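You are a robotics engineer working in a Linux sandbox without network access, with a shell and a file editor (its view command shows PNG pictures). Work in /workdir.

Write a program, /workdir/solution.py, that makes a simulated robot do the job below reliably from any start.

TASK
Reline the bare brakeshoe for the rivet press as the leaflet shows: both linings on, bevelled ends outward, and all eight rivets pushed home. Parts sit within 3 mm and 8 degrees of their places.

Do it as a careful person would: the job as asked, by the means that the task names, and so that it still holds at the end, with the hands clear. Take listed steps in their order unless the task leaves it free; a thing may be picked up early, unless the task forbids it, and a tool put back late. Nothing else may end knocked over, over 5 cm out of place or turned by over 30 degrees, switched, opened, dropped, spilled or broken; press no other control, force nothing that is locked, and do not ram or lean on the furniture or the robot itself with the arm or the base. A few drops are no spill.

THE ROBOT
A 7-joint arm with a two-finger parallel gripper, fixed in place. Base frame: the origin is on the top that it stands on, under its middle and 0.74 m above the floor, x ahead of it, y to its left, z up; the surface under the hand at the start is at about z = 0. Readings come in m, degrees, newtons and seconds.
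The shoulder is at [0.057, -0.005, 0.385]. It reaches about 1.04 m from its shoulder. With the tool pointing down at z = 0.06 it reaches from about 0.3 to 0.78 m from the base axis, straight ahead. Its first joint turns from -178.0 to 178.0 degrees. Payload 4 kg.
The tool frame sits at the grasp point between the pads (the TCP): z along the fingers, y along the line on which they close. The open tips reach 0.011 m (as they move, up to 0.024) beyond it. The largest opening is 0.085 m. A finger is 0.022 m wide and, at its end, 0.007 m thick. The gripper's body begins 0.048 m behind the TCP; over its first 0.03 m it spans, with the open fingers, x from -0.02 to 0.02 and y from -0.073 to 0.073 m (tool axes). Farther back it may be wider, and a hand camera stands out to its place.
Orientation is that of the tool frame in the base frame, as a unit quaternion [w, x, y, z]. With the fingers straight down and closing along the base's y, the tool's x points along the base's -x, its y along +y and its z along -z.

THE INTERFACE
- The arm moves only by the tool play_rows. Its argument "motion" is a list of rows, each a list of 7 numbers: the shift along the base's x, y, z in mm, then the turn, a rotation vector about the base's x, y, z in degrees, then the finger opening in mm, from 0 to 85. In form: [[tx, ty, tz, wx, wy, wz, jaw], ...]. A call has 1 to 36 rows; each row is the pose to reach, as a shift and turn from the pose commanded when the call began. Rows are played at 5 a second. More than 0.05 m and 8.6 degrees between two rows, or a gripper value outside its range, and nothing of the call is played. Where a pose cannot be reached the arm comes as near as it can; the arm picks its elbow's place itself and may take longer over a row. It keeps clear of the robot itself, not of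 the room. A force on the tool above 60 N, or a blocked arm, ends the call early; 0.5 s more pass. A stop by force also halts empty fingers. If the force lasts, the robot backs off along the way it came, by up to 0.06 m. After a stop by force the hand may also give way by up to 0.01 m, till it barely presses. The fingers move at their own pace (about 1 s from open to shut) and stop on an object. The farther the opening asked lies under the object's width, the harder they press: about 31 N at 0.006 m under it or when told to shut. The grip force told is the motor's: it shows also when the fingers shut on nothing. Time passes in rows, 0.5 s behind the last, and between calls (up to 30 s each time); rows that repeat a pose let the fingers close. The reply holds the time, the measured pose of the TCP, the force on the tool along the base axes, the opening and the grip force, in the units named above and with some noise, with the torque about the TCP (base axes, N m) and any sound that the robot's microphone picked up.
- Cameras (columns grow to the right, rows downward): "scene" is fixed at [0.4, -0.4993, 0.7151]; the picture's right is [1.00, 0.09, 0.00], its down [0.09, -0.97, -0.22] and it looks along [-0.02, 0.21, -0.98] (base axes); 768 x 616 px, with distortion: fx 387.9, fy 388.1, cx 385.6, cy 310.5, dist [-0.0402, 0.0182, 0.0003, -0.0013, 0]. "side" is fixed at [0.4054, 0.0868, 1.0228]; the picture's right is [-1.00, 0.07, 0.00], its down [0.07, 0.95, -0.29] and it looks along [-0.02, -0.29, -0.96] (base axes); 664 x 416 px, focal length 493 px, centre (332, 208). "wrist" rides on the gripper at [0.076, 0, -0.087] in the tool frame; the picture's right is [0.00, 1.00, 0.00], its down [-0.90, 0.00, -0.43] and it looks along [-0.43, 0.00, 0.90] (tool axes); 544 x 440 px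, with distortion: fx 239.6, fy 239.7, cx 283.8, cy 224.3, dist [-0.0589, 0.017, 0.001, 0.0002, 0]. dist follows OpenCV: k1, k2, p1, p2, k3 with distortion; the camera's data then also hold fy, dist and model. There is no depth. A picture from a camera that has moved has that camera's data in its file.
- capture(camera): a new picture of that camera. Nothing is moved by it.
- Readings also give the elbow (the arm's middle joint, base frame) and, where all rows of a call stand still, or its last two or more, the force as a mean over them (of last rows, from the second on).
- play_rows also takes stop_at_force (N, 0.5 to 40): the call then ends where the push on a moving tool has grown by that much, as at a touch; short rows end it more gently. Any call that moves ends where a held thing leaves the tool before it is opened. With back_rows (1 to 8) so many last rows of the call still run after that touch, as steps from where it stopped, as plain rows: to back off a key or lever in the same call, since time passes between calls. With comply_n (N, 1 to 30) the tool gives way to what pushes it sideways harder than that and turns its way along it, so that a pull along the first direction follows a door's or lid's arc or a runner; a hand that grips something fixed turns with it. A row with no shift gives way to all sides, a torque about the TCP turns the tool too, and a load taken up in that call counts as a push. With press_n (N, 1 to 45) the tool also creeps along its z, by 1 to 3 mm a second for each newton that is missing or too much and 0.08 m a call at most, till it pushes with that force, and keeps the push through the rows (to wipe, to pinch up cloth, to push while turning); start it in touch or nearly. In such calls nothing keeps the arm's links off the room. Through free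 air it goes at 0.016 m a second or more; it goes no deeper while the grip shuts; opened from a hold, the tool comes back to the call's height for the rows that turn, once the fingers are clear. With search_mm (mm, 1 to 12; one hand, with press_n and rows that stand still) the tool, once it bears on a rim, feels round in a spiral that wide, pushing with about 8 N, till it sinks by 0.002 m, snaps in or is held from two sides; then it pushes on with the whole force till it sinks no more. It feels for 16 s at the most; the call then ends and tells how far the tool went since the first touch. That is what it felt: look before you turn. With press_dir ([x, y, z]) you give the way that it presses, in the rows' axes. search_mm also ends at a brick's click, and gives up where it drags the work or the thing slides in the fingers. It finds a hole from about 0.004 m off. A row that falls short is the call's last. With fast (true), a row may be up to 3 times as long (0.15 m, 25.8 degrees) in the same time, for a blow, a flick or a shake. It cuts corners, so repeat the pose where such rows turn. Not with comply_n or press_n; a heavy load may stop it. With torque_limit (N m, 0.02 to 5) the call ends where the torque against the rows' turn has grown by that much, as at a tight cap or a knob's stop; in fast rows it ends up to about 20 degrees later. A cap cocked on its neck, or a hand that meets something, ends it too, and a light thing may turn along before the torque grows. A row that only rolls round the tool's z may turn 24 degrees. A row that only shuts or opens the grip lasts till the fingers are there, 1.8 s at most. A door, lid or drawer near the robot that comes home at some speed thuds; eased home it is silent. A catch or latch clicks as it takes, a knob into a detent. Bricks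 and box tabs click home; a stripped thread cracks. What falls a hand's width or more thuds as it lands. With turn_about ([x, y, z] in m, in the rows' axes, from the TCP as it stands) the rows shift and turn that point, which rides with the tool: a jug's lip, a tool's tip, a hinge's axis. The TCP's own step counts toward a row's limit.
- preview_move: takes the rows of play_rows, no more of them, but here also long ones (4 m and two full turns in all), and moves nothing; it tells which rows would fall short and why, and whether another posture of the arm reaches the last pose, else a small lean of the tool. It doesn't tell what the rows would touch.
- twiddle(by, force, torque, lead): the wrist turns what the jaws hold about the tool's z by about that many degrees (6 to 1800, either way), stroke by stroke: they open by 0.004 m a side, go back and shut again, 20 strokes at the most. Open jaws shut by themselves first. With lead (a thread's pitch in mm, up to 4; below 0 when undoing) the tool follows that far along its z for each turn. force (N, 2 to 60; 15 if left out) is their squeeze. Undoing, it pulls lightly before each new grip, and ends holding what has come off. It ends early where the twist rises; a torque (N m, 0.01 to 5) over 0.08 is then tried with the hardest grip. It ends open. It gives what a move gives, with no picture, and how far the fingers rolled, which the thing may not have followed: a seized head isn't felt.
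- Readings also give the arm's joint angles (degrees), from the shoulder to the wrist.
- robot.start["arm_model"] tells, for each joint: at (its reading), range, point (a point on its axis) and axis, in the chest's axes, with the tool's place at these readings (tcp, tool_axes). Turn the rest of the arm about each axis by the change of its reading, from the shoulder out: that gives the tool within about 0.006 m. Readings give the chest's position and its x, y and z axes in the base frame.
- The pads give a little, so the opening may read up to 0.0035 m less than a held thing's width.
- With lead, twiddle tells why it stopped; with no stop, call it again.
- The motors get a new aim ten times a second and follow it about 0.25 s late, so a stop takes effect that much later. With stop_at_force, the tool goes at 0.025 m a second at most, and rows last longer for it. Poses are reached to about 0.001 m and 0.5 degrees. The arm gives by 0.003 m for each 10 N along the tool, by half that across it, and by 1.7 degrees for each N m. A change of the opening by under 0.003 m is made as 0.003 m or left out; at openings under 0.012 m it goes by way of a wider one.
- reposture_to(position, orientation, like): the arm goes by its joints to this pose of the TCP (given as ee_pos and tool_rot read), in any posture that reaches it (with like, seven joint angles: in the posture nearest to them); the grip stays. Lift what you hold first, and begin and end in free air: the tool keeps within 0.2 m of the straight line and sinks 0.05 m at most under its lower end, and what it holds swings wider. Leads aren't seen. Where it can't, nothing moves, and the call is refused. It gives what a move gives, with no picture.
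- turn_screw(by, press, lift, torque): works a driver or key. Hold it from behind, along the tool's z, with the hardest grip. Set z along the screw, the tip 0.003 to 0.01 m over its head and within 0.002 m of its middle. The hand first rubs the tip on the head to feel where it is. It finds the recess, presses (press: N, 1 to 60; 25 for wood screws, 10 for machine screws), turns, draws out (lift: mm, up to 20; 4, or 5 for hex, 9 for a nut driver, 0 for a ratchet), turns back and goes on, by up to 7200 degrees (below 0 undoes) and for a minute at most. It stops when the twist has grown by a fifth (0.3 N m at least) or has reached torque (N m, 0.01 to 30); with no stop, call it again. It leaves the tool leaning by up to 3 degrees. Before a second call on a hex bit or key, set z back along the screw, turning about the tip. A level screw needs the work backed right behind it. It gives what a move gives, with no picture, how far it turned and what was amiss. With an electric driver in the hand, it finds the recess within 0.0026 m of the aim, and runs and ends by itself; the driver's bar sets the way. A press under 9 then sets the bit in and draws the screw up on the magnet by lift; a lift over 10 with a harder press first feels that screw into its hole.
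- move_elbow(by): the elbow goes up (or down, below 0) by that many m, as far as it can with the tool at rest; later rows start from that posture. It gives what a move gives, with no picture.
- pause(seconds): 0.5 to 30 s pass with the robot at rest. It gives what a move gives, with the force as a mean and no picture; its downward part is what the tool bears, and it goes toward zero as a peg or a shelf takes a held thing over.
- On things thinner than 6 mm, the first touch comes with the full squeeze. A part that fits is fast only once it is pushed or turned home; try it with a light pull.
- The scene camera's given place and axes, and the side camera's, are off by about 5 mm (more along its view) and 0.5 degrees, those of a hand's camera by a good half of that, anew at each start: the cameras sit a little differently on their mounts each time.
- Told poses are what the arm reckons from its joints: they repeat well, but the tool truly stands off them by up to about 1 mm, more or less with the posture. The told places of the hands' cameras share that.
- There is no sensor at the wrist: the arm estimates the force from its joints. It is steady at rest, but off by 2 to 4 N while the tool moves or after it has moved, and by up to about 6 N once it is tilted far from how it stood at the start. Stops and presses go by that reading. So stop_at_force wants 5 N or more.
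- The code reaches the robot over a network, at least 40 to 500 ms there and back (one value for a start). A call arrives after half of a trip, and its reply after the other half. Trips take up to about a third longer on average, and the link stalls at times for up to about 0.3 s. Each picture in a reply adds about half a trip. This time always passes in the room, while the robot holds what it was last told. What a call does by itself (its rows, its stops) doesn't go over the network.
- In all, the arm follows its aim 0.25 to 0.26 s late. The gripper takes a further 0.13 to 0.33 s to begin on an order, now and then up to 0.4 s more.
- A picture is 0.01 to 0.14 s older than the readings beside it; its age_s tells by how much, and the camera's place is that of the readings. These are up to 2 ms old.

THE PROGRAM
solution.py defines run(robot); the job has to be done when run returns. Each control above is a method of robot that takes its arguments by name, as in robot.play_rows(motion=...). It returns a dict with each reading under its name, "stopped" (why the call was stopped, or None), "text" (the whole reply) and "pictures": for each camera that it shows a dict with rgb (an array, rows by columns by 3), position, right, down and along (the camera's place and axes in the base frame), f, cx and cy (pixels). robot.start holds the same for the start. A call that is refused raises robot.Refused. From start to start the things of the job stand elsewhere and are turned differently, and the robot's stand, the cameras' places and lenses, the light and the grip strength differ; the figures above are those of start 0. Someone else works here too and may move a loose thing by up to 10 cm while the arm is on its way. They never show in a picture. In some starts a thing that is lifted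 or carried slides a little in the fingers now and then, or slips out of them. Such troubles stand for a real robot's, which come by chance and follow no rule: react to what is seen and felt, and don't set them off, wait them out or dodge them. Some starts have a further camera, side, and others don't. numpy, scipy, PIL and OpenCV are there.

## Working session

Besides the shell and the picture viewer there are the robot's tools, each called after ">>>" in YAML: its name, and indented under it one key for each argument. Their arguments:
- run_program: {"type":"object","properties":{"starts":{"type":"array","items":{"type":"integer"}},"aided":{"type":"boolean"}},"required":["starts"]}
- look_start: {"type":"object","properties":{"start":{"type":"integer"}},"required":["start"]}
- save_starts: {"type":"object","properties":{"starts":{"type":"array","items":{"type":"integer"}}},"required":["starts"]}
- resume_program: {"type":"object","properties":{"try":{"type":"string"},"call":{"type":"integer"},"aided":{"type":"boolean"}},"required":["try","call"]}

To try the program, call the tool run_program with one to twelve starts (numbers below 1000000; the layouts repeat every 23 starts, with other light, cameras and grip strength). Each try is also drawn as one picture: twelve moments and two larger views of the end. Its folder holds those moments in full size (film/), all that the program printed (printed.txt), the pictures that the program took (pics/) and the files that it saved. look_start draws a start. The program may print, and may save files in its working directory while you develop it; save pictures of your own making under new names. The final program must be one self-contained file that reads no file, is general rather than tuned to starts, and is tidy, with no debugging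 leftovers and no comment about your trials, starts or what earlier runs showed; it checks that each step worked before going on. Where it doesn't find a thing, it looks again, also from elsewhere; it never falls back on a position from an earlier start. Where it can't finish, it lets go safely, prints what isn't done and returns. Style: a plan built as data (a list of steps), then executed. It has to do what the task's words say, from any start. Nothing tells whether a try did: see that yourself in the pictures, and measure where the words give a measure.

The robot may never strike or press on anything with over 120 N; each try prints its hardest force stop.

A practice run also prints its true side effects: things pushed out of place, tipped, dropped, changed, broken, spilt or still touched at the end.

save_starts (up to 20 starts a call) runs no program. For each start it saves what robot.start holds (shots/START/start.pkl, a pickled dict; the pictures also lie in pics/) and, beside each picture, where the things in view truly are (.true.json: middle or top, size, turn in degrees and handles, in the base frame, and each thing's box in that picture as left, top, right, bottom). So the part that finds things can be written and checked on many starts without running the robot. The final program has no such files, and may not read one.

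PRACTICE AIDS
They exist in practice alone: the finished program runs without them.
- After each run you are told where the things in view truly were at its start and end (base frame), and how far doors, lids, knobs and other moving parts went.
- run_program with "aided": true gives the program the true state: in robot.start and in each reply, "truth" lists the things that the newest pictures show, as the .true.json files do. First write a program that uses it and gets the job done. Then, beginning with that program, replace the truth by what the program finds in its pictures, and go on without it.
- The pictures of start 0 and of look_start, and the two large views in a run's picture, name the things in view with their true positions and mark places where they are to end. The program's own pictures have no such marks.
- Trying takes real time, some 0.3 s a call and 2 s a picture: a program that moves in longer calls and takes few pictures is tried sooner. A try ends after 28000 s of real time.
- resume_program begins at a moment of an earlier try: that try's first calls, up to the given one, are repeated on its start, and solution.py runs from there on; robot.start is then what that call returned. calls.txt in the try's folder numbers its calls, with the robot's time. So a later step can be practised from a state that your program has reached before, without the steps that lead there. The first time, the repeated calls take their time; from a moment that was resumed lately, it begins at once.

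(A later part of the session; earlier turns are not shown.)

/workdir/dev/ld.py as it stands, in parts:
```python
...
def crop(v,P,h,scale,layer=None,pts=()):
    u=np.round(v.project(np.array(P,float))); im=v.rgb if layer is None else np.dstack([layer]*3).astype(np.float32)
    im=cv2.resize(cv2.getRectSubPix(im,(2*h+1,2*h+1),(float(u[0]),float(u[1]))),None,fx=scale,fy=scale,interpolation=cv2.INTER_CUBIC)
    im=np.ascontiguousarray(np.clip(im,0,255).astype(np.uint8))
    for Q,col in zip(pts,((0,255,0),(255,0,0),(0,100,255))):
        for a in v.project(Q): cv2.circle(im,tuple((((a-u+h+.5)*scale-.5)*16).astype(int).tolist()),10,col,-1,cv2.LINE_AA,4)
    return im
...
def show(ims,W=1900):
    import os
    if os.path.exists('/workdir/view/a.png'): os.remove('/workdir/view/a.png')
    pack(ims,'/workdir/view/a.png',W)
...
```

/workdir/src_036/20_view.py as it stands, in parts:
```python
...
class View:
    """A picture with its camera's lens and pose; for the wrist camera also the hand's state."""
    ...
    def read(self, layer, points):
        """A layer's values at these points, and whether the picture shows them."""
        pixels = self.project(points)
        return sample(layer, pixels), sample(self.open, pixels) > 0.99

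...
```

View /workdir/runs/037_start119/film.png

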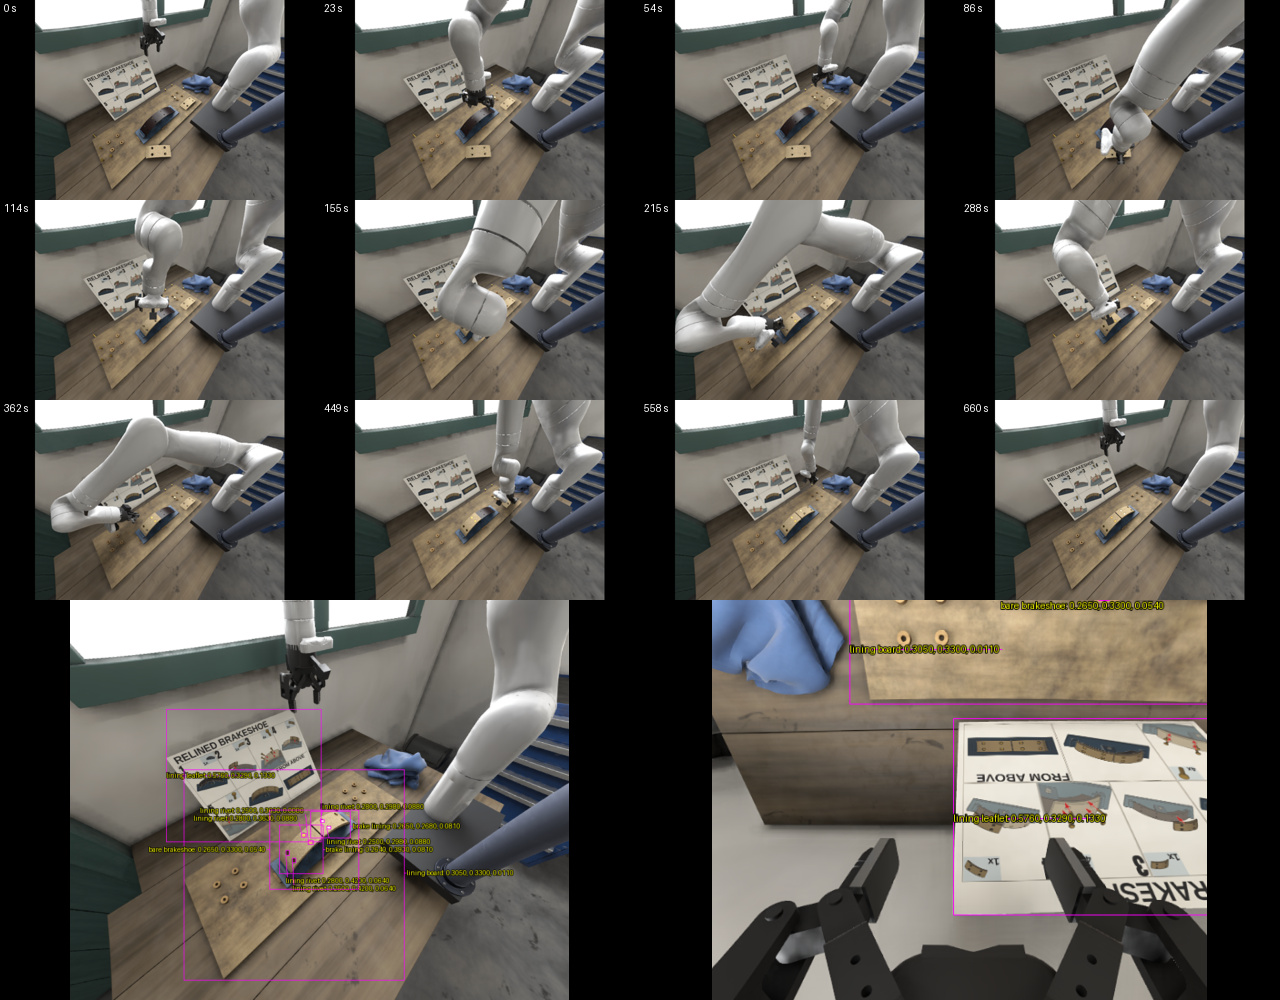

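```bash
cd /workdir && ls runs/037_start119 runs/037_start119/film && ls runs/037_start119/pics | tail -14 && cat dev/ld.py && tail -45 runs/037_start119/calls.txt | cut -c1-200
```

```text
runs/037_start119:
calls.txt
film
film.png
pics
printed.txt
solution.py

runs/037_start119/film:
00_0s.png
01_23s.png
02_54s.png
03_86s.png
04_114s.png
05_155s.png
06_215s.png
07_288s.png
08_362s.png
09_449s.png
10_558s.png
11_660s.png
339_wrist.json
339_wrist.png
346_wrist.json
346_wrist.png
357_wrist.json
357_wrist.png
360_wrist.json
360_wrist.png
364_wrist.json
364_wrist.png
367_wrist.json
367_wrist.png
370_wrist.json
370_wrist.png
import sys,glob,pickle,time
exec(''.join(open(f).read() for f in sorted(glob.glob('/workdir/src/*.py'))))
from PIL import Image
np.set_printoptions(precision=2, suppress=True, linewidth=170)
def unpic(p): return {**p,'rgb':cv2.imdecode(p['png'],1)}
class Log:
    def __init__(s,d):
        s.name=d.rstrip('/').split('/')[-1]; s.log=pickle.load(open(d+'/log.pkl','rb')); st=s.log[0][2]; st['pictures']={k:unpic(v) for k,v in st['pictures'].items()}
        class R: start=st
        s.arm=A=Arm(R); A.told_mount=A.mount; s.truth=st.get('truth'); s.views=[]; tag=''; n=0; truth=s.truth; s.marks=[]
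        for name,kw,r in s.log:
            if name=='mark' and kw['tag']=='cal': s.board=kw['board']; A.mount=kw['mount']
        for name,kw,r in s.log[1:]:
            if name=='mark': tag=kw['tag']; s.marks.append((n,kw)); continue
            n+=1; truth=r.get('truth') or truth
            if 'ee_pos' in r: A.note(r)
            if name=='capture':
                p=unpic(r['pictures'][kw['camera']]); v=View(p,A.tool,A.gap,A.mount) if kw['camera']=='wrist' else View(p); v.tag=tag; v.n=n; v.truth=truth; s.views.append(v); tag=''
        s.end=truth
        if s.name[:3] in('006','007'):
            s.board,A.mount,s.sup=calibrate(s.tagged('shoe')+s.tagged('jaw')[:2],s.board,A.told_mount)
            for v in s.views: v.seat(A.mount)
    def tagged(s,t): return [v for v in s.views if v.tag.startswith(t)]
    def at(s,n): return min(s.views,key=lambda v:abs(v.n-n))
    def things(s,n): return [t for t in s.truth if n in t['name']] or [t for v in s.views for t in v.truth if n in t['name']][:1]
SURV=sorted(glob.glob('/workdir/runs/00[67]_*'))
def pack(ims,out,W=1900):
    x=y=h=0;pos=[]
    for im in ims:
        if x+im.shape[1]>W: x=0;y+=h;h=0
        pos.append((x,y));x+=im.shape[1];h=max(h,im.shape[0])
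    M=Image.new('RGB',(max(p[0]+im.shape[1] for p,im in zip(pos,ims)),y+h))
    for p,im in zip(pos,ims): M.paste(Image.fromarray(np.clip(im,0,255).astype(np.uint8)),p)
    M.save(out)
def crop(v,P,h,scale,layer=None,pts=()):
    u=np.round(v.project(np.array(P,float))); im=v.rgb if layer is None else np.dstack([layer]*3).astype(np.float32)
    im=cv2.resize(cv2.getRectSubPix(im,(2*h+1,2*h+1),(float(u[0]),float(u[1]))),None,fx=scale,fy=scale,interpolation=cv2.INTER_CUBIC)
    im=np.ascontiguousarray(np.clip(im,0,255).astype(np.uint8))
    for Q,col in zip(pts,((0,255,0),(255,0,0),(0,100,255))):
        for a in v.project(Q): cv2.circle(im,tuple((((a-u+h+.5)*scale-.5)*16).astype(int).tolist()),10,col,-1,cv2.LINE_AA,4)
    return im
def yellow(L):
    ys=[]
    for v in L.tagged('shoe'):
        y,ok=v.read(v.tints(),carry(L.board,cloud(np.r_[-200:200:8],np.r_[70:170:8],(12,)))); ys+=list(y[ok])
    return np.median(ys,0)
def C(t): return np.array(t['centre'])*1000
def outline(v,pose,h,scale,layer=None,pts=()):
    P=carry(pose,RIVET_MIDDLE); im=crop(v,P,h,scale,layer,pts); u=np.round(v.project(P)); n=im.shape[0]
    px=(cloud(range(n),range(n))[:,::-1]+.5)/scale-.5-h+u; d=inside_rivet(v,pose,px).reshape(n,n)
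    im[(abs(d)<.5/scale)&(np.add.outer(range(n),range(n))%4<2)]=(0,255,255); return im
def marks(L,k,n): return [m for i,m in L.marks if i==n and m['tag']==k]
def calls(L,a,b,text=False):
    cs=[c for c in L.log if c[0]!='mark']
    for n in range(a,b+1):
        name,kw,r=cs[n]
        if 'ee_pos' in r: print(n,name,len(kw.get('motion',[])),np.round(kw.get('motion',[[0]])[-1],1),np.array(r['ee_pos'])*1000,r['force'],r['finger_gap'],r['t'],r['stopped'] if text else bool(r['stopped']))

def track(L,name,a=0,b=9999,least=0.5):
    "prints changes of truth positions in the true board frame"
    s=L.things('brakeshoe')[0]; B=inv(shift(*C(s)[:2])@turn(z=s['yaw'])); known=[]; cs=[c for c in L.log if c[0]!='mark']
    for n,(nm,kw,r) in enumerate(cs):
        for t in r.get('truth') or []:
            if name in t['name']:
                p=carry(B,C(t))
                if not any(norm(p-k)<least for k in known):
                    known.append(p)
                    if a<=n<=b: print(n,nm,t['name'],p.round(1),t.get('tilt'),t['yaw'])
def R(n,s): 
    L=Log('/workdir/runs/%03d_start%d'%(n,s)); L.tint=[m['tint'] for i,m in L.marks if m['tag']=='tint'][-1]; return L
def show(ims,W=1900):
    import os
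    if os.path.exists('/workdir/view/a.png'): os.remove('/workdir/view/a.png')
    pack(ims,'/workdir/view/a.png',W)
import json
class Plain:
    "views of an unaided run, from its pics folder"
    def __init__(s,run,start):
        st=pickle.load(open('/workdir/shots/%d/start.pkl'%start,'rb'))
        class Rb: start=st; Refused=KeyError
        s.job=Job(Rb); s.arm=A=s.job.arm; s.told=A.mount; s.dir='/workdir/runs/%03d_start%d/pics/'%(run,start)
        s.ns=sorted(int(f.split('/')[-1].split('_')[0]) for f in glob.glob(s.dir+'*_wrist.png'))
        s.truth=json.load(open('/workdir/shots/%d/pics/000_scene.true.json'%start))
    def view(s,n,gap=85,name='wrist'):
        p=json.load(open(s.dir+'%03d_%s.json'%(n,name))); p['rgb']=np.array(Image.open(s.dir+'%03d_%s.png'%(n,name)).convert('RGB'))
        v=View(p,told_camera(p)@inv(s.told),gap,s.arm.mount) if name=='wrist' else View(p); v.n=n; return v
    def calib(s):
        V=[s.view(n) for n in s.ns[2:7]]
        g=shoe_guesses([s.view(2,name='scene')],(300,0),750,8)[0]; g=shoe_guesses(V[:1],at(g),270,3)[0]
        g=fit_edges(V[:1],SHOE_EDGES,g,(20,20,4,.5,.5,5))[0]
        s.board,s.arm.mount,sup=calibrate(V,g,s.told); s.tint=board_tint(V,s.board); s.job.board,s.job.tint=s.board,s.tint; s.V=V
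        print('board',at(s.board),bearing(s.board[:3,0]),sup)
    def call(s,n,gap=85):
        caps=[int(l.split()[0]) for l in open(s.dir+'../calls.txt') if 'capture' in l]
        allp=sorted(int(f.split('/')[-1].split('_')[0]) for f in glob.glob(s.dir+'*.png')); allp=[a for a in allp if a>0]
        return s.view(allp[caps.index(n)],gap)
def shot(n):
    st=pickle.load(open('/workdir/shots/%d/start.pkl'%n,'rb'))
    class Rb: start=st
    A=Arm(Rb); V={k:View(p,A.tool,A.gap,A.mount) if k=='wrist' else View(p) for k,p in st['pictures'].items()}
    T=[t for f in glob.glob('/workdir/shots/%d/pics/*.true.json'%n) for t in json.load(open(f))['things']]
    s=([t for t in T if 'brakeshoe' in t['name']] or [t for m in SHOTS if m%23==n%23 for f in glob.glob('/workdir/shots/%d/pics/*.true.json'%m) for t in json.load(open(f))['things'] if 'brakeshoe' in t['name']])[0]
    return V,shift(*C(s)[:2])@turn(z=s['yaw']),T
SHOTS=sorted(int(d.split('/')[-1]) for d in glob.glob('/workdir/shots/*'))
def calcase(s):
    log=pickle.load(open('/tmp/cal/%s.pkl'%s,'rb'))
    class Rb: start=log[0][2]
    A=Arm(Rb); V=[]; T=[t for c in log for t in c[2].get('truth') or [] if 'brakeshoe' in t['name']]
    for nm,kw,r in log[1:]:
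        if 'ee_pos' in r: A.note(r)
        if nm=='capture' and kw['camera']=='wrist': p=unpic(r['pictures']['wrist']); V.append(View(p,A.tool,A.gap,A.mount)); V[-1].told=told_camera(p); V[-1].joints=A.joints
        if nm=='mark' and kw['tag']=='shoe': g=kw['pose']; k=len(V)-1
    return V[k:],g,A.mount,T and shift(*C(T[0])[:2])@turn(z=T[0]['yaw'])
287 576.6 s play_rows
288 578.2 s play_rows
289 578.6 s preview_move
290 581.1 s play_rows
291 585.1 s play_rows
292 586.7 s play_rows
293 589.1 s play_rows
294 589.5 s capture
295 590.3 s preview_move
296 590.6 s preview_move
297 595.1 s play_rows
298 595.4 s capture
299 597.0 s play_rows
300 599.6 s play_rows
301 601.7 s play_rows
302 605.1 s play_rows
303 605.4 s preview_move
304 608.4 s play_rows
305 608.8 s capture
306 610.3 s play_rows
307 612.9 s play_rows
308 615.3 s play_rows
309 617.0 s play_rows
310 617.4 s preview_move
311 619.6 s play_rows
312 623.4 s play_rows
313 625.0 s play_rows
314 627.4 s play_rows
315 627.7 s capture
316 628.3 s preview_move
317 632.3 s play_rows
318 632.6 s capture
319 633.2 s preview_move
320 639.0 s play_rows
321 640.6 s play_rows
322 640.9 s capture
323 642.0 s preview_move
324 647.4 s play_rows
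325 647.7 s capture
326 648.2 s preview_move
327 652.8 s play_rows
328 653.1 s capture
329 655.6 s play_rows
330 656.0 s preview_move
331 659.4 s play_rows
```

```bash
cd /workdir && OMP_NUM_THREADS=1 python - <<'E'
exec(open('dev/ld.py').read())
d='/workdir/runs/037_start119/pics/'
ims=[]
for n,P in ((357,(265,255,76)),(360,(265,262,80)),(364,(265,262,80))):
    p=json.load(open(d+'%d_wrist.json'%n)); p['rgb']=np.array(Image.open(d+'%d_wrist.png'%n).convert('RGB'))
    v=View(p); ims.append(crop(v,P,100,3))
show(ims)
E
```

```text
(no output)
```

View /workdir/view/a.png

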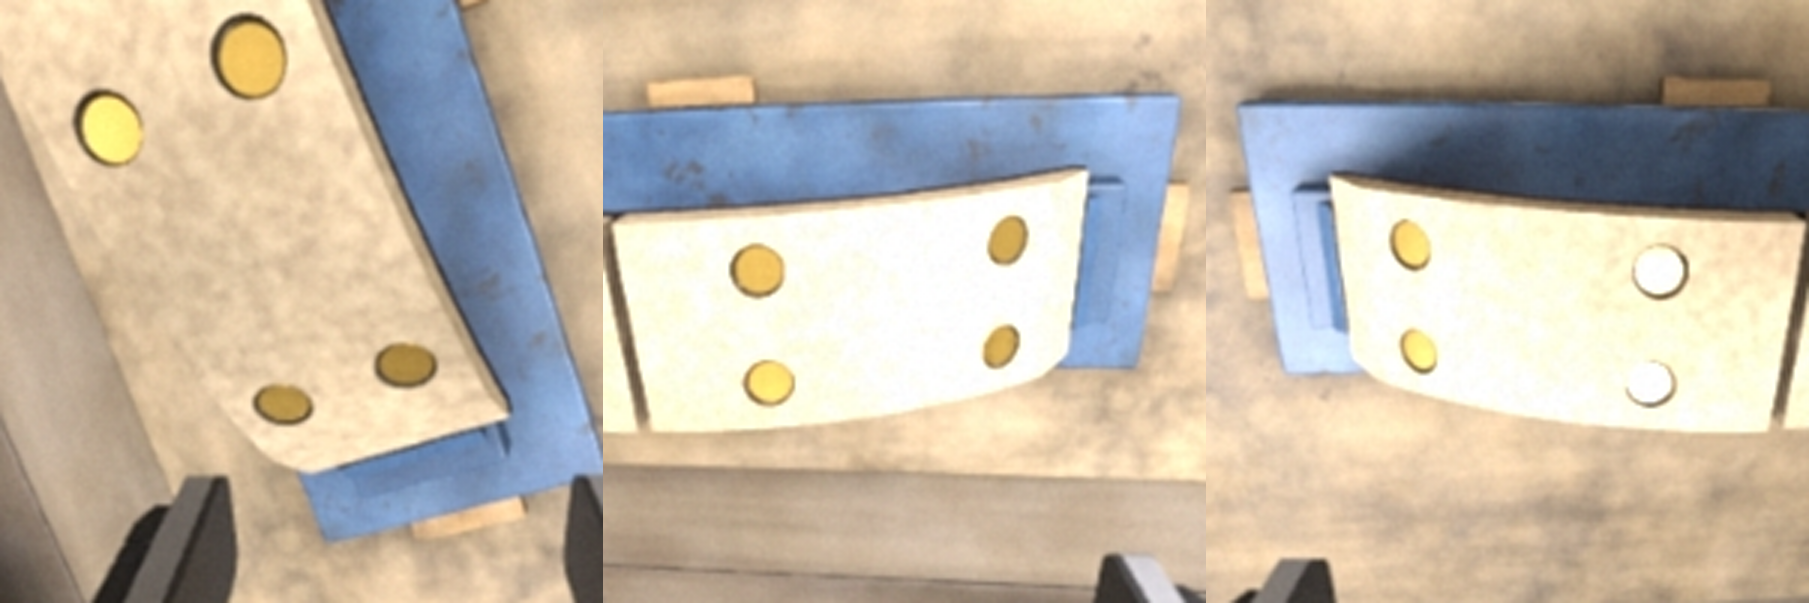

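>>> run_program:
  starts: [124,125,126,127,128,129,130,131,132,133,134,135]
  aided: false

```text
start 124: the program ran to its end; ended at 435 s after 275 calls; force stops 0; side effects: none; picture: runs/038_start124/film.png
truly, at the start (base frame, m): brake lining middle [0.157, 0.611, 0.021], turned -109.0 degrees; lining rivet middle [0.297, 0.611, 0.024], turned 17.0 degrees; lining rivet middle [0.381, 0.697, 0.012], turned -90.0 degrees; lining rivet middle [0.316, 0.671, 0.024], turned 19.0 degrees; lining rivet middle [0.429, 0.57, 0.024], turned -7.0 degrees; brake lining middle [0.23, 0.066, 0.023], turned -90.0 degrees; lining rivet middle [0.358, 0.022, 0.024], turned -66.0 degrees; lining rivet middle [0.327, -0.004, 0.024], turned -75.0 degrees; lining rivet middle [0.39, 0.063, 0.024], turned 17.0 degrees; lining rivet middle [0.424, 0.013, 0.024], turned -93.0 degrees; lining leaflet middle [0.573, 0.353, 0.133], turned -92.0 degrees
truly, at the end (base frame, m): brake lining middle [0.265, 0.393, 0.081], turned 90.0 degrees; lining rivet middle [0.28, 0.363, 0.088], turned -9.0 degrees; lining rivet middle [0.25, 0.42, 0.064], turned -103.0 degrees; lining rivet middle [0.28, 0.42, 0.064], turned -9.0 degrees; lining rivet middle [0.249, 0.363, 0.088], turned 11.0 degrees; brake lining middle [0.265, 0.267, 0.081], turned -90.0 degrees; lining rivet middle [0.28, 0.241, 0.064], turned -71.0 degrees; lining rivet middle [0.25, 0.298, 0.088], turned -81.0 degrees; lining rivet middle [0.28, 0.297, 0.088], turned -101.0 degrees; lining leaflet middle [0.573, 0.353, 0.133], turned -92.0 degrees
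The shoe is relined.

start 125: the program ran to its end; ended at 567 s after 303 calls; force stops 0; side effects: none; picture: runs/038_start125/film.png
truly, at the start (base frame, m): brake lining middle [0.235, 0.683, 0.022], turned -33.0 degrees; lining rivet middle [0.418, 0.591, 0.024], turned 111.0 degrees; lining rivet middle [0.417, 0.635, 0.024], turned 109.0 degrees; lining rivet middle [0.424, 0.689, 0.024], turned 71.0 degrees; lining rivet middle [0.413, 0.558, 0.024], turned -64.0 degrees; brake lining middle [0.21, 0.06, 0.023], turned 95.0 degrees; lining rivet middle [0.365, -0.04, 0.012], turned -55.0 degrees; lining rivet middle [0.436, 0.094, 0.024], turned 48.0 degrees; lining rivet middle [0.332, -0.036, 0.012], turned -60.0 degrees; lining rivet middle [0.275, 0.072, 0.024], turned 48.0 degrees; lining leaflet middle [0.56, 0.363, 0.133], turned -90.0 degrees; bare brakeshoe middle [0.265, 0.33, 0.054], turned -90.0 degrees; lining board middle [0.305, 0.33, 0.011], turned -90.0 degrees
truly, at the end (base frame, m): brake lining middle [0.265, 0.393, 0.081], turned 90.0 degrees; lining rivet middle [0.28, 0.363, 0.088], turned 105.0 degrees; lining rivet middle [0.25, 0.363, 0.088], turned 117.0 degrees; lining rivet middle [0.25, 0.42, 0.064], turned 51.0 degrees; lining rivet middle [0.28, 0.42, 0.064], turned -77.0 degrees; brake lining middle [0.265, 0.267, 0.081], turned -90.0 degrees; lining rivet middle [0.28, 0.24, 0.064], turned -105.0 degrees; lining rivet middle [0.28, 0.297, 0.088], turned 14.0 degrees; lining rivet middle [0.25, 0.297, 0.088], turned -79.0 degrees; lining rivet middle [0.25, 0.24, 0.064], turned 29.0 degrees; lining leaflet middle [0.56, 0.363, 0.133], turned -90.0 degrees; bare brakeshoe middle [0.265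, 0.33, 0.054], turned -90.0 degrees; lining board middle [0.305, 0.33, 0.011], turned -90.0 degrees
The shoe is relined.

start 126: the program ran to its end; ended at 469 s after 288 calls; force stops 0; side effects: none; picture: runs/038_start126/film.png
truly, at the start (base frame, m): brake lining middle [0.557, 0.324, 0.017], turned 104.0 degrees; lining rivet middle [0.622, 0.165, 0.024], turned -55.0 degrees; lining rivet middle [0.701, 0.063, 0.012], turned 28.0 degrees; lining rivet middle [0.713, 0.161, 0.024], turned -78.0 degrees; lining rivet middle [0.66, 0.171, 0.024], turned -112.0 degrees; brake lining middle [0.173, -0.131, 0.023], turned -128.0 degrees; lining rivet middle [0.235, -0.28, 0.024], turned 176.0 degrees; lining rivet middle [0.347, -0.271, 0.024], turned -25.0 degrees; lining rivet middle [0.118, -0.244, 0.012], turned -26.0 degrees; lining rivet middle [0.273, -0.339, 0.024], turned -58.0 degrees; lining leaflet middle [0.591, -0.21, 0.133], turned -136.0 degrees
truly, at the end (base frame, m): brake lining middle [0.43, 0.056, 0.081], turned 45.0 degrees; lining rivet middle [0.419, 0.023, 0.088], turned -34.0 degrees; lining rivet middle [0.438, 0.085, 0.064], turned 58.0 degrees; lining rivet middle [0.398, 0.044, 0.088], turned -56.0 degrees; lining rivet middle [0.459, 0.063, 0.064], turned -96.0 degrees; brake lining middle [0.341, -0.034, 0.081], turned -135.0 degrees; lining rivet middle [0.312, -0.042, 0.064], turned -74.0 degrees; lining rivet middle [0.352, -0.002, 0.088], turned -14.0 degrees; lining rivet middle [0.333, -0.064, 0.064], turned 6.0 degrees; lining rivet middle [0.373, -0.023, 0.088], turned -56.0 degrees; lining leaflet middle [0.591, -0.21, 0.133], turned -136.0 degrees
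The shoe is relined.

start 127: the program ran to its end; ended at 987 s after 491 calls; force stops 0; side effects: none; picture: runs/038_start127/film.png
truly, at the start (base frame, m): brake lining middle [0.153, 0.561, 0.017], turned 117.0 degrees; lining rivet middle [0.379, 0.602, 0.024], turned 141.0 degrees; lining rivet middle [0.272, 0.603, 0.024], turned -152.0 degrees; lining rivet middle [0.357, 0.651, 0.005], turned 169.0 degrees; lining rivet middle [0.334, 0.603, 0.024], turned 145.0 degrees; brake lining middle [0.23, 0.016, 0.023], turned -90.0 degrees; lining rivet middle [0.405, 0.039, 0.024], turned -47.0 degrees; lining rivet middle [0.335, 0.021, 0.024], turned 158.0 degrees; lining rivet middle [0.404, -0.057, 0.024], turned 146.0 degrees; lining rivet middle [0.331, -0.07, 0.024], turned -178.0 degrees; bare brakeshoe middle [0.265, 0.28, 0.054], turned -90.0 degrees; lining board middle [0.305, 0.28, 0.011], turned -90.0 degrees; lining leaflet middle [0.567, 0.293, 0.133], turned -90.0 degrees
truly, at the end (base frame, m): brake lining middle [0.265, 0.343, 0.081], turned 90.0 degrees; lining rivet middle [0.28, 0.37, 0.064], turned 147.0 degrees; lining rivet middle [0.28, 0.313, 0.088], turned -147.0 degrees; lining rivet middle [0.25, 0.37, 0.064], turned -48.0 degrees; lining rivet middle [0.25, 0.313, 0.088], turned 145.0 degrees; brake lining middle [0.265, 0.217, 0.081], turned -90.0 degrees; lining rivet middle [0.28, 0.248, 0.088], turned -55.0 degrees; lining rivet middle [0.25, 0.191, 0.064], turned -103.0 degrees; lining rivet middle [0.28, 0.191, 0.064], turned 167.0 degrees; lining rivet middle [0.25, 0.248, 0.088], turned 165.0 degrees; bare brakeshoe middle [0.265, 0.28, 0.054], turned -90.0 degrees; lining board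 middle [0.305, 0.28, 0.011], turned -90.0 degrees; lining leaflet middle [0.567, 0.293, 0.133], turned -90.0 degrees
insert rivet 1 left: stopped in row 6: the held thing left the tool; the commanded pose is now the measured one
insert rivet 3 left: the arm fell short
The shoe is relined.

start 128: the program ran to its end; ended at 518 s after 334 calls; force stops 0; side effects: none; picture: runs/038_start128/film.png
truly, at the start (base frame, m): brake lining middle [0.515, 0.273, 0.017], turned -46.0 degrees; lining rivet middle [0.63, 0.228, 0.024], turned 23.0 degrees; lining rivet middle [0.652, 0.064, 0.024], turned 169.0 degrees; lining rivet middle [0.676, 0.088, 0.024], turned 165.0 degrees; lining rivet middle [0.658, 0.213, 0.024], turned -47.0 degrees; brake lining middle [0.188, -0.135, 0.023], turned 51.0 degrees; lining rivet middle [0.189, -0.274, 0.024], turned 157.0 degrees; lining rivet middle [0.216, -0.296, 0.024], turned -127.0 degrees; lining rivet middle [0.334, -0.286, 0.024], turned 91.0 degrees; lining rivet middle [0.255, -0.309, 0.024], turned -2.0 degrees; bare brakeshoe middle [0.385, 0.011, 0.054], turned -135.0 degrees
truly, at the end (base frame, m): brake lining middle [0.43, 0.056, 0.081], turned 45.0 degrees; lining rivet middle [0.459, 0.064, 0.064], turned 6.0 degrees; lining rivet middle [0.419, 0.023, 0.088], turned -169.0 degrees; lining rivet middle [0.438, 0.085, 0.064], turned -174.0 degrees; lining rivet middle [0.398, 0.045, 0.088], turned -34.0 degrees; brake lining middle [0.342, -0.034, 0.081], turned -135.0 degrees; lining rivet middle [0.333, -0.063, 0.064], turned -148.0 degrees; lining rivet middle [0.352, -0.002, 0.088], turned -123.0 degrees; lining rivet middle [0.373, -0.023, 0.088], turned 102.0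 degrees; lining rivet middle [0.312, -0.042, 0.064], turned 84.0 degrees; bare brakeshoe middle [0.385, 0.011, 0.054], turned -135.0 degrees
lay lining right: the lining is not where it was
The shoe is relined.

start 129: the program ran to its end; ended at 677 s after 393 calls; force stops 0; side effects: none; picture: runs/038_start129/film.png
truly, at the start (base frame, m): brake lining middle [0.144, 0.568, 0.017], turned 9.0 degrees; lining rivet middle [0.276, 0.676, 0.024], turned -119.0 degrees; lining rivet middle [0.435, 0.649, 0.024], turned 167.0 degrees; lining rivet middle [0.344, 0.677, 0.024], turned -139.0 degrees; lining rivet middle [0.389, 0.635, 0.024], turned -122.0 degrees; brake lining middle [0.23, 0.066, 0.023], turned -90.0 degrees; lining rivet middle [0.45, 0.07, 0.012], turned -78.0 degrees; lining rivet middle [0.417, 0.093, 0.024], turned -90.0 degrees; lining rivet middle [0.407, 0.017, 0.024], turned 89.0 degrees; lining rivet middle [0.349, 0.006, 0.024], turned -2.0 degrees; bare brakeshoe middle [0.265, 0.33, 0.054], turned -90.0 degrees; lining board middle [0.305, 0.33, 0.011], turned -90.0 degrees; lining leaflet middle [0.575, 0.223, 0.133], turned -89.0 degrees
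truly, at the end (base frame, m): brake lining middle [0.265, 0.393, 0.081], turned 90.0 degrees; lining rivet middle [0.25, 0.363, 0.088], turned -124.0 degrees; lining rivet middle [0.25, 0.42, 0.064], turned -151.0 degrees; lining rivet middle [0.28, 0.42, 0.064], turned -151.0 degrees; lining rivet middle [0.28, 0.363, 0.088], turned -135.0 degrees; brake lining middle [0.265, 0.267, 0.081], turned -90.0 degrees; lining rivet middle [0.25, 0.298, 0.088], turned -77.0 degrees; lining rivet middle [0.28, 0.297, 0.088], turned -89.0 degrees; lining rivet middle [0.25, 0.24, 0.064], turned 51.0 degrees; lining rivet middle [0.28, 0.24, 0.064], turned 103.0 degrees; bare brakeshoe middle [0.265, 0.33, 0.054], turned -90.0 degrees; lining board middle [0.305, 0.33, 0.011], turned -90.0 degrees; lining leaflet middle [0.575, 0.223, 0.133], turned -89.0 degrees
insert rivet 2 left: the rivet is not in the fingers as it should be
lay lining right: stopped in row 4: the held thing left the tool; the commanded pose is now the measured one
insert rivet 3 right: the rivet is not where it was
The shoe is relined.

start 130: the program ran to its end; ended at 974 s after 605 calls; force stops 0; side effects: none; picture: runs/038_start130/film.png
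truly, at the start (base frame, m): brake lining middle [0.196, 0.502, 0.018], turned -167.0 degrees; lining rivet middle [0.388, 0.515, 0.024], turned -157.0 degrees; lining rivet middle [0.451, 0.575, 0.012], turned 121.0 degrees; lining rivet middle [0.406, 0.556, 0.024], turned -143.0 degrees; lining rivet middle [0.326, 0.536, 0.024], turned 106.0 degrees; brake lining middle [0.23, 0.016, 0.023], turned -90.0 degrees; lining rivet middle [0.379, 0.033, 0.024], turned 55.0 degrees; lining rivet middle [0.358, -0.041, 0.024], turned 59.0 degrees; lining rivet middle [0.365, -0.076, 0.024], turned -64.0 degrees; lining rivet middle [0.426, -0.013, 0.024], turned 165.0 degrees; bare brakeshoe middle [0.265, 0.28, 0.054], turned -90.0 degrees; lining board middle [0.305, 0.28, 0.011], turned -90.0 degrees
truly, at the end (base frame, m): brake lining middle [0.265, 0.343, 0.081], turned 90.0 degrees; lining rivet middle [0.28, 0.37, 0.064], turned -169.0 degrees; lining rivet middle [0.28, 0.313, 0.088], turned 124.0 degrees; lining rivet middle [0.25, 0.313, 0.088], turned -101.0 degrees; lining rivet middle [0.25, 0.247, 0.088], turned 73.0 degrees; brake lining middle [0.265, 0.217, 0.081], turned -90.0 degrees; lining rivet middle [0.28, 0.191, 0.064], turned 9.0 degrees; lining rivet middle [0.28, 0.248, 0.088], turned 79.0 degrees; lining rivet middle [0.25, 0.37, 0.064], turned 171.0 degrees; lining rivet middle [0.25, 0.191, 0.064], turned 77.0 degrees; bare brakeshoe middle [0.265, 0.28, 0.054], turned -90.0 degrees; lining board middle [0.305, 0.28, 0.011], turned -90.0 degrees
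insert rivet 3 right: the rivet is not where it was
insert rivet 4 right: no rivet is within reach
The shoe is relined.

start 131: the program ran to its end; ended at 624 s after 390 calls; force stops 0; side effects: none; picture: runs/038_start131/film.png
truly, at the start (base frame, m): brake lining middle [0.133, 0.713, 0.017], turned 162.0 degrees; lining rivet middle [0.307, 0.693, 0.024], turned 127.0 degrees; lining rivet middle [0.4, 0.746, 0.012], turned 139.0 degrees; lining rivet middle [0.231, 0.711, 0.024], turned -113.0 degrees; lining rivet middle [0.233, 0.68, 0.024], turned -156.0 degrees; brake lining middle [0.18, 0.166, 0.023], turned -90.0 degrees; lining rivet middle [0.377, 0.104, 0.024], turned -155.0 degrees; lining rivet middle [0.306, 0.065, 0.012], turned -130.0 degrees; lining rivet middle [0.33, 0.168, 0.024], turned -104.0 degrees; lining rivet middle [0.269, 0.12, 0.024], turned 142.0 degrees; lining leaflet middle [0.53, 0.569, 0.133], turned -90.0 degrees; lining board middle [0.255, 0.43, 0.011], turned -90.0 degrees; bare brakeshoe middle [0.215, 0.43, 0.054], turned -90.0 degrees
truly, at the end (base frame, m): brake lining middle [0.215, 0.493, 0.081], turned 90.0 degrees; lining rivet middle [0.2, 0.463, 0.088], turned 125.0 degrees; lining rivet middle [0.2, 0.52, 0.064], turned 151.0 degrees; lining rivet middle [0.23, 0.463, 0.088], turned -104.0 degrees; lining rivet middle [0.23, 0.52, 0.065], turned -151.0 degrees; brake lining middle [0.215, 0.367, 0.081], turned -90.0 degrees; lining rivet middle [0.2, 0.34, 0.064], turned 171.0 degrees; lining rivet middle [0.23, 0.34, 0.064], turned 9.0 degrees; lining rivet middle [0.23, 0.397, 0.088], turned -102.0 degrees; lining rivet middle [0.2, 0.397, 0.088], turned 147.0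 degrees; lining leaflet middle [0.53, 0.569, 0.133], turned -90.0 degrees; lining board middle [0.255, 0.43, 0.011], turned -90.0 degrees; bare brakeshoe middle [0.215, 0.43, 0.054], turned -90.0 degrees
insert rivet 4 right: the rivet is not in the fingers as it should be
The shoe is relined.

start 132: the program ran to its end; ended at 602 s after 345 calls; force stops 0; side effects: none; picture: runs/038_start132/film.png
truly, at the start (base frame, m): brake lining middle [0.192, 0.676, 0.017], turned 176.0 degrees; lining rivet middle [0.393, 0.714, 0.024], turned 23.0 degrees; lining rivet middle [0.416, 0.632, 0.024], turned -2.0 degrees; lining rivet middle [0.353, 0.717, 0.024], turned 42.0 degrees; lining rivet middle [0.315, 0.602, 0.024], turned -29.0 degrees; brake lining middle [0.23, 0.116, 0.023], turned -90.0 degrees; lining rivet middle [0.328, 0.065, 0.024], turned -149.0 degrees; lining rivet middle [0.391, 0.096, 0.024], turned -177.0 degrees; lining rivet middle [0.395, 0.156, 0.024], turned -90.0 degrees; lining rivet middle [0.451, 0.099, 0.012], turned -168.0 degrees; lining leaflet middle [0.561, 0.462, 0.133], turned -91.0 degrees; bare brakeshoe middle [0.265, 0.38, 0.054], turned -90.0 degrees; lining board middle [0.305, 0.38, 0.011], turned -90.0 degrees
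truly, at the end (base frame, m): brake lining middle [0.266, 0.443, 0.081], turned 90.0 degrees; lining rivet middle [0.28, 0.413, 0.088], turned 33.0 degrees; lining rivet middle [0.25, 0.413, 0.088], turned 7.0 degrees; lining rivet middle [0.25, 0.47, 0.064], turned -151.0 degrees; lining rivet middle [0.28, 0.47, 0.064], turned -29.0 degrees; brake lining middle [0.265, 0.317, 0.081], turned -90.0 degrees; lining rivet middle [0.25, 0.348, 0.088], turned -121.0 degrees; lining rivet middle [0.25, 0.291, 0.064], turned -171.0 degrees; lining rivet middle [0.28, 0.348, 0.088], turned -147.0 degrees; lining rivet middle [0.28, 0.291, 0.064], turned 161.0 degrees; lining leaflet middle [0.561, 0.462, 0.133], turned -91.0 degrees; bare brakeshoe middle [0.265, 0.38, 0.054], turned -90.0 degrees; lining board middle [0.305, 0.38, 0.011], turned -90.0 degrees
insert rivet 3 left: the rivet is not where it was
The shoe is relined.

start 133: the program ran to its end; ended at 1140 s after 549 calls; force stops 0; side effects: none; picture: runs/038_start133/film.png
truly, at the start (base frame, m): brake lining middle [0.592, 0.298, 0.017], turned -115.0 degrees; lining rivet middle [0.69, 0.211, 0.024], turned 6.0 degrees; lining rivet middle [0.726, 0.162, 0.024], turned 119.0 degrees; lining rivet middle [0.743, 0.1, 0.012], turned -167.0 degrees; lining rivet middle [0.701, 0.078, 0.024], turned 98.0 degrees; brake lining middle [0.174, -0.152, 0.023], turned -135.0 degrees; lining rivet middle [0.121, -0.228, 0.024], turned 158.0 degrees; lining rivet middle [0.303, -0.232, 0.024], turned 62.0 degrees; lining rivet middle [0.188, -0.25, 0.024], turned -163.0 degrees; lining rivet middle [0.24, -0.339, 0.024], turned 35.0 degrees; lining leaflet middle [0.592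, -0.221, 0.133], turned -134.0 degrees; lining board middle [0.414, -0.018, 0.011], turned -135.0 degrees; bare brakeshoe middle [0.385, 0.011, 0.054], turned -135.0 degrees
truly, at the end (base frame, m): brake lining middle [0.341, -0.034, 0.081], turned -135.0 degrees; lining rivet middle [0.398, 0.044, 0.088], turned 33.0 degrees; lining rivet middle [0.459, 0.063, 0.064], turned 106.0 degrees; lining rivet middle [0.438, 0.084, 0.064], turned -174.0 degrees; lining rivet middle [0.419, 0.023, 0.088], turned 102.0 degrees; brake lining middle [0.43, 0.055, 0.081], turned 45.0 degrees; lining rivet middle [0.333, -0.063, 0.064], turned 18.0 degrees; lining rivet middle [0.352, -0.002, 0.088], turned 61.0 degrees; lining rivet middle [0.311, -0.042, 0.064], turned -73.0 degrees; lining rivet middle [0.373, -0.023, 0.088], turned 41.0 degrees; lining leaflet middle [0.592, -0.221, 0.133], turned -134.0 degrees; lining board middle [0.414, -0.018, 0.011], turned -135.0 degrees; bare brakeshoe middle [0.385, 0.011, 0.054], turned -135.0 degrees
lay lining left: the lining is not where it was
lay lining right: the lining can't be placed as it is held
lay lining right: stopped in row 10: the held thing left the tool; the commanded pose is now the measured one
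insert rivet 3 right: the rivet did not come up
The shoe is relined.

start 134: the program ran to its end; ended at 1122 s after 561 calls; force stops 0; side effects: none; picture: runs/038_start134/film.png
truly, at the start (base frame, m): brake lining middle [0.255, 0.614, 0.023], turned 37.0 degrees; lining rivet middle [0.296, 0.518, 0.024], turned 67.0 degrees; lining rivet middle [0.328, 0.522, 0.024], turned -5.0 degrees; lining rivet middle [0.458, 0.51, 0.005], turned -101.0 degrees; lining rivet middle [0.407, 0.627, 0.024], turned -179.0 degrees; brake lining middle [0.23, 0.016, 0.023], turned -90.0 degrees; lining rivet middle [0.396, -0.013, 0.024], turned -10.0 degrees; lining rivet middle [0.389, 0.043, 0.024], turned -22.0 degrees; lining rivet middle [0.346, 0.001, 0.024], turned 144.0 degrees; lining rivet middle [0.433, 0.001, 0.024], turned -158.0 degrees; lining leaflet middle [0.58, 0.28, 0.133], turned -90.0 degrees; lining board middle [0.305, 0.28, 0.011], turned -90.0 degrees; bare brakeshoe middle [0.265, 0.28, 0.054], turned -90.0 degrees
truly, at the end (base frame, m): brake lining middle [0.265, 0.343, 0.081], turned 90.0 degrees; lining rivet middle [0.28, 0.37, 0.064], turned 29.0 degrees; lining rivet middle [0.25, 0.313, 0.088], turned -34.0 degrees; lining rivet middle [0.25, 0.37, 0.064], turned -168.0 degrees; lining rivet middle [0.28, 0.313, 0.088], turned 11.0 degrees; brake lining middle [0.265, 0.217, 0.081], turned -90.0 degrees; lining rivet middle [0.28, 0.191, 0.064], turned -129.0 degrees; lining rivet middle [0.25, 0.248, 0.088], turned 149.0 degrees; lining rivet middle [0.28, 0.248, 0.088], turned -171.0 degrees; lining leaflet middle [0.58, 0.28, 0.133], turned -90.0 degrees; lining board middle [0.305, 0.28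, 0.011], turned -90.0 degrees; bare brakeshoe middle [0.265, 0.28, 0.054], turned -90.0 degrees
insert rivet 1 left: the rivet is not where it was
insert rivet 2 right: stopped in row 12: the held thing left the tool; the commanded pose is now the measured one
insert rivet 4 right: stopped in row 11: the held thing left the tool; the commanded pose is now the measured one
The shoe is relined.

start 135: the program ran to its end; ended at 774 s after 379 calls; force stops 0; side effects: none; picture: runs/038_start135/film.png
truly, at the start (base frame, m): brake lining middle [0.164, 0.612, 0.017], turned -35.0 degrees; lining rivet middle [0.389, 0.676, 0.024], turned -128.0 degrees; lining rivet middle [0.28, 0.557, 0.024], turned -62.0 degrees; lining rivet middle [0.356, 0.654, 0.024], turned -147.0 degrees; lining rivet middle [0.322, 0.635, 0.024], turned 38.0 degrees; brake lining middle [0.23, 0.066, 0.023], turned -90.0 degrees; lining rivet middle [0.42, 0.084, 0.024], turned 4.0 degrees; lining rivet middle [0.278, 0.035, 0.024], turned -164.0 degrees; lining rivet middle [0.355, -0.042, 0.005], turned -7.0 degrees; lining rivet middle [0.444, 0.009, 0.024], turned 19.0 degrees; lining leaflet middle [0.559, 0.292, 0.133], turned -90.0 degrees; lining board middle [0.305, 0.33, 0.011], turned -90.0 degrees; bare brakeshoe middle [0.265, 0.33, 0.054], turned -90.0 degrees
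truly, at the end (base frame, m): brake lining middle [0.265, 0.393, 0.081], turned 90.0 degrees; lining rivet middle [0.28, 0.42, 0.064], turned -129.0 degrees; lining rivet middle [0.25, 0.363, 0.088], turned -33.0 degrees; lining rivet middle [0.25, 0.42, 0.064], turned 129.0 degrees; lining rivet middle [0.28, 0.363, 0.088], turned 34.0 degrees; brake lining middle [0.265, 0.267, 0.081], turned -90.0 degrees; lining rivet middle [0.25, 0.241, 0.064], turned -29.0 degrees; lining rivet middle [0.25, 0.297, 0.088], turned -147.0 degrees; lining rivet middle [0.28, 0.241, 0.064], turned -80.0 degrees; lining rivet middle [0.28, 0.297, 0.088], turned 11.0 degrees; lining leaflet middle [0.559, 0.292, 0.133], turned -90.0 degrees; lining board middle [0.305, 0.33, 0.011], turned -90.0 degrees; bare brakeshoe middle [0.265, 0.33, 0.054], turned -90.0 degrees
insert rivet 2 left: the rivet is not where it was
The shoe is relined.
```

```bash
cd /workdir && OMP_NUM_THREADS=1 python - <<'E'
exec(open('dev/ld.py').read())
ims=[]
for s,P in ((124,(265,262,80)),(134,(265,212,80))):
    fs=sorted(glob.glob('/workdir/runs/038_start%d/pics/*_wrist.png'%s),key=lambda f:int(f.split('/')[-1].split('_')[0]))
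    for f in fs[-5:-2]:
        p=json.load(open(f[:-3]+'json')); p['rgb']=np.array(Image.open(f).convert('RGB'))
        v=View(p); ims.append(crop(v,P,100,2.5))
show(ims,1600)
E
```

```text
(no output)
```

View /workdir/view/a.png

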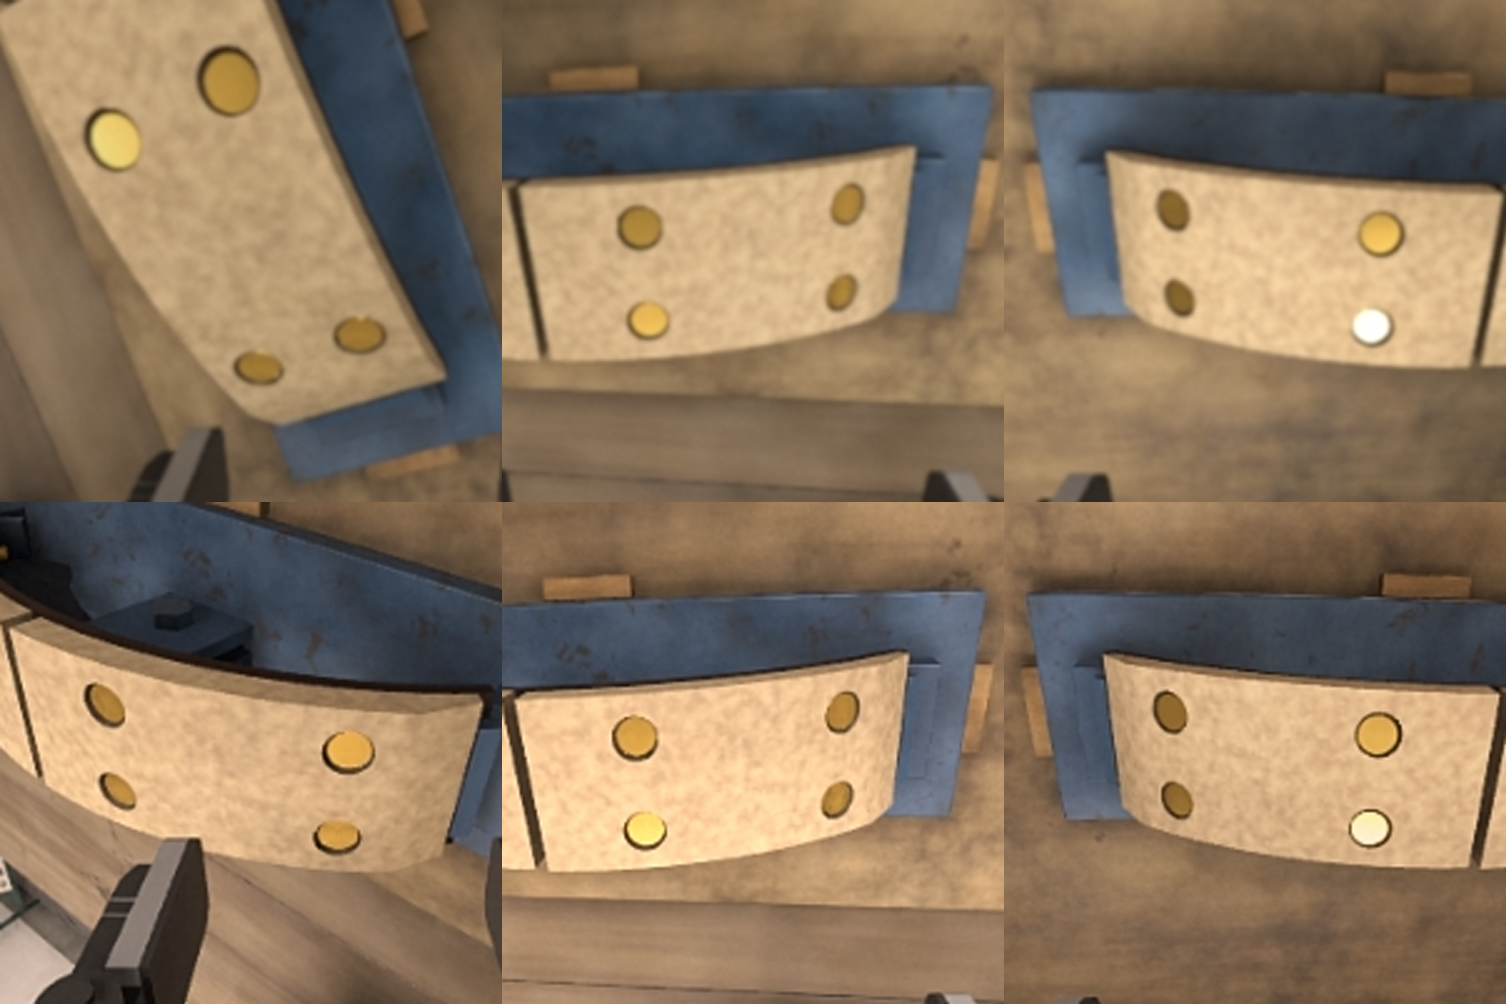

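>>> save_starts:
  starts: [130,133,121,127,120]

```text
shots/130: start.pkl, pics/000_scene.true.json, pics/000_wrist.true.json, pics/000_side.true.json
shots/133: start.pkl, pics/000_scene.true.json, pics/000_wrist.true.json, pics/000_side.true.json
shots/121: start.pkl, pics/000_scene.true.json, pics/000_wrist.true.json, pics/000_side.true.json
shots/127: start.pkl, pics/000_scene.true.json, pics/000_wrist.true.json, pics/000_side.true.json
shots/120: start.pkl, pics/000_scene.true.json, pics/000_wrist.true.json, pics/000_side.true.json
```

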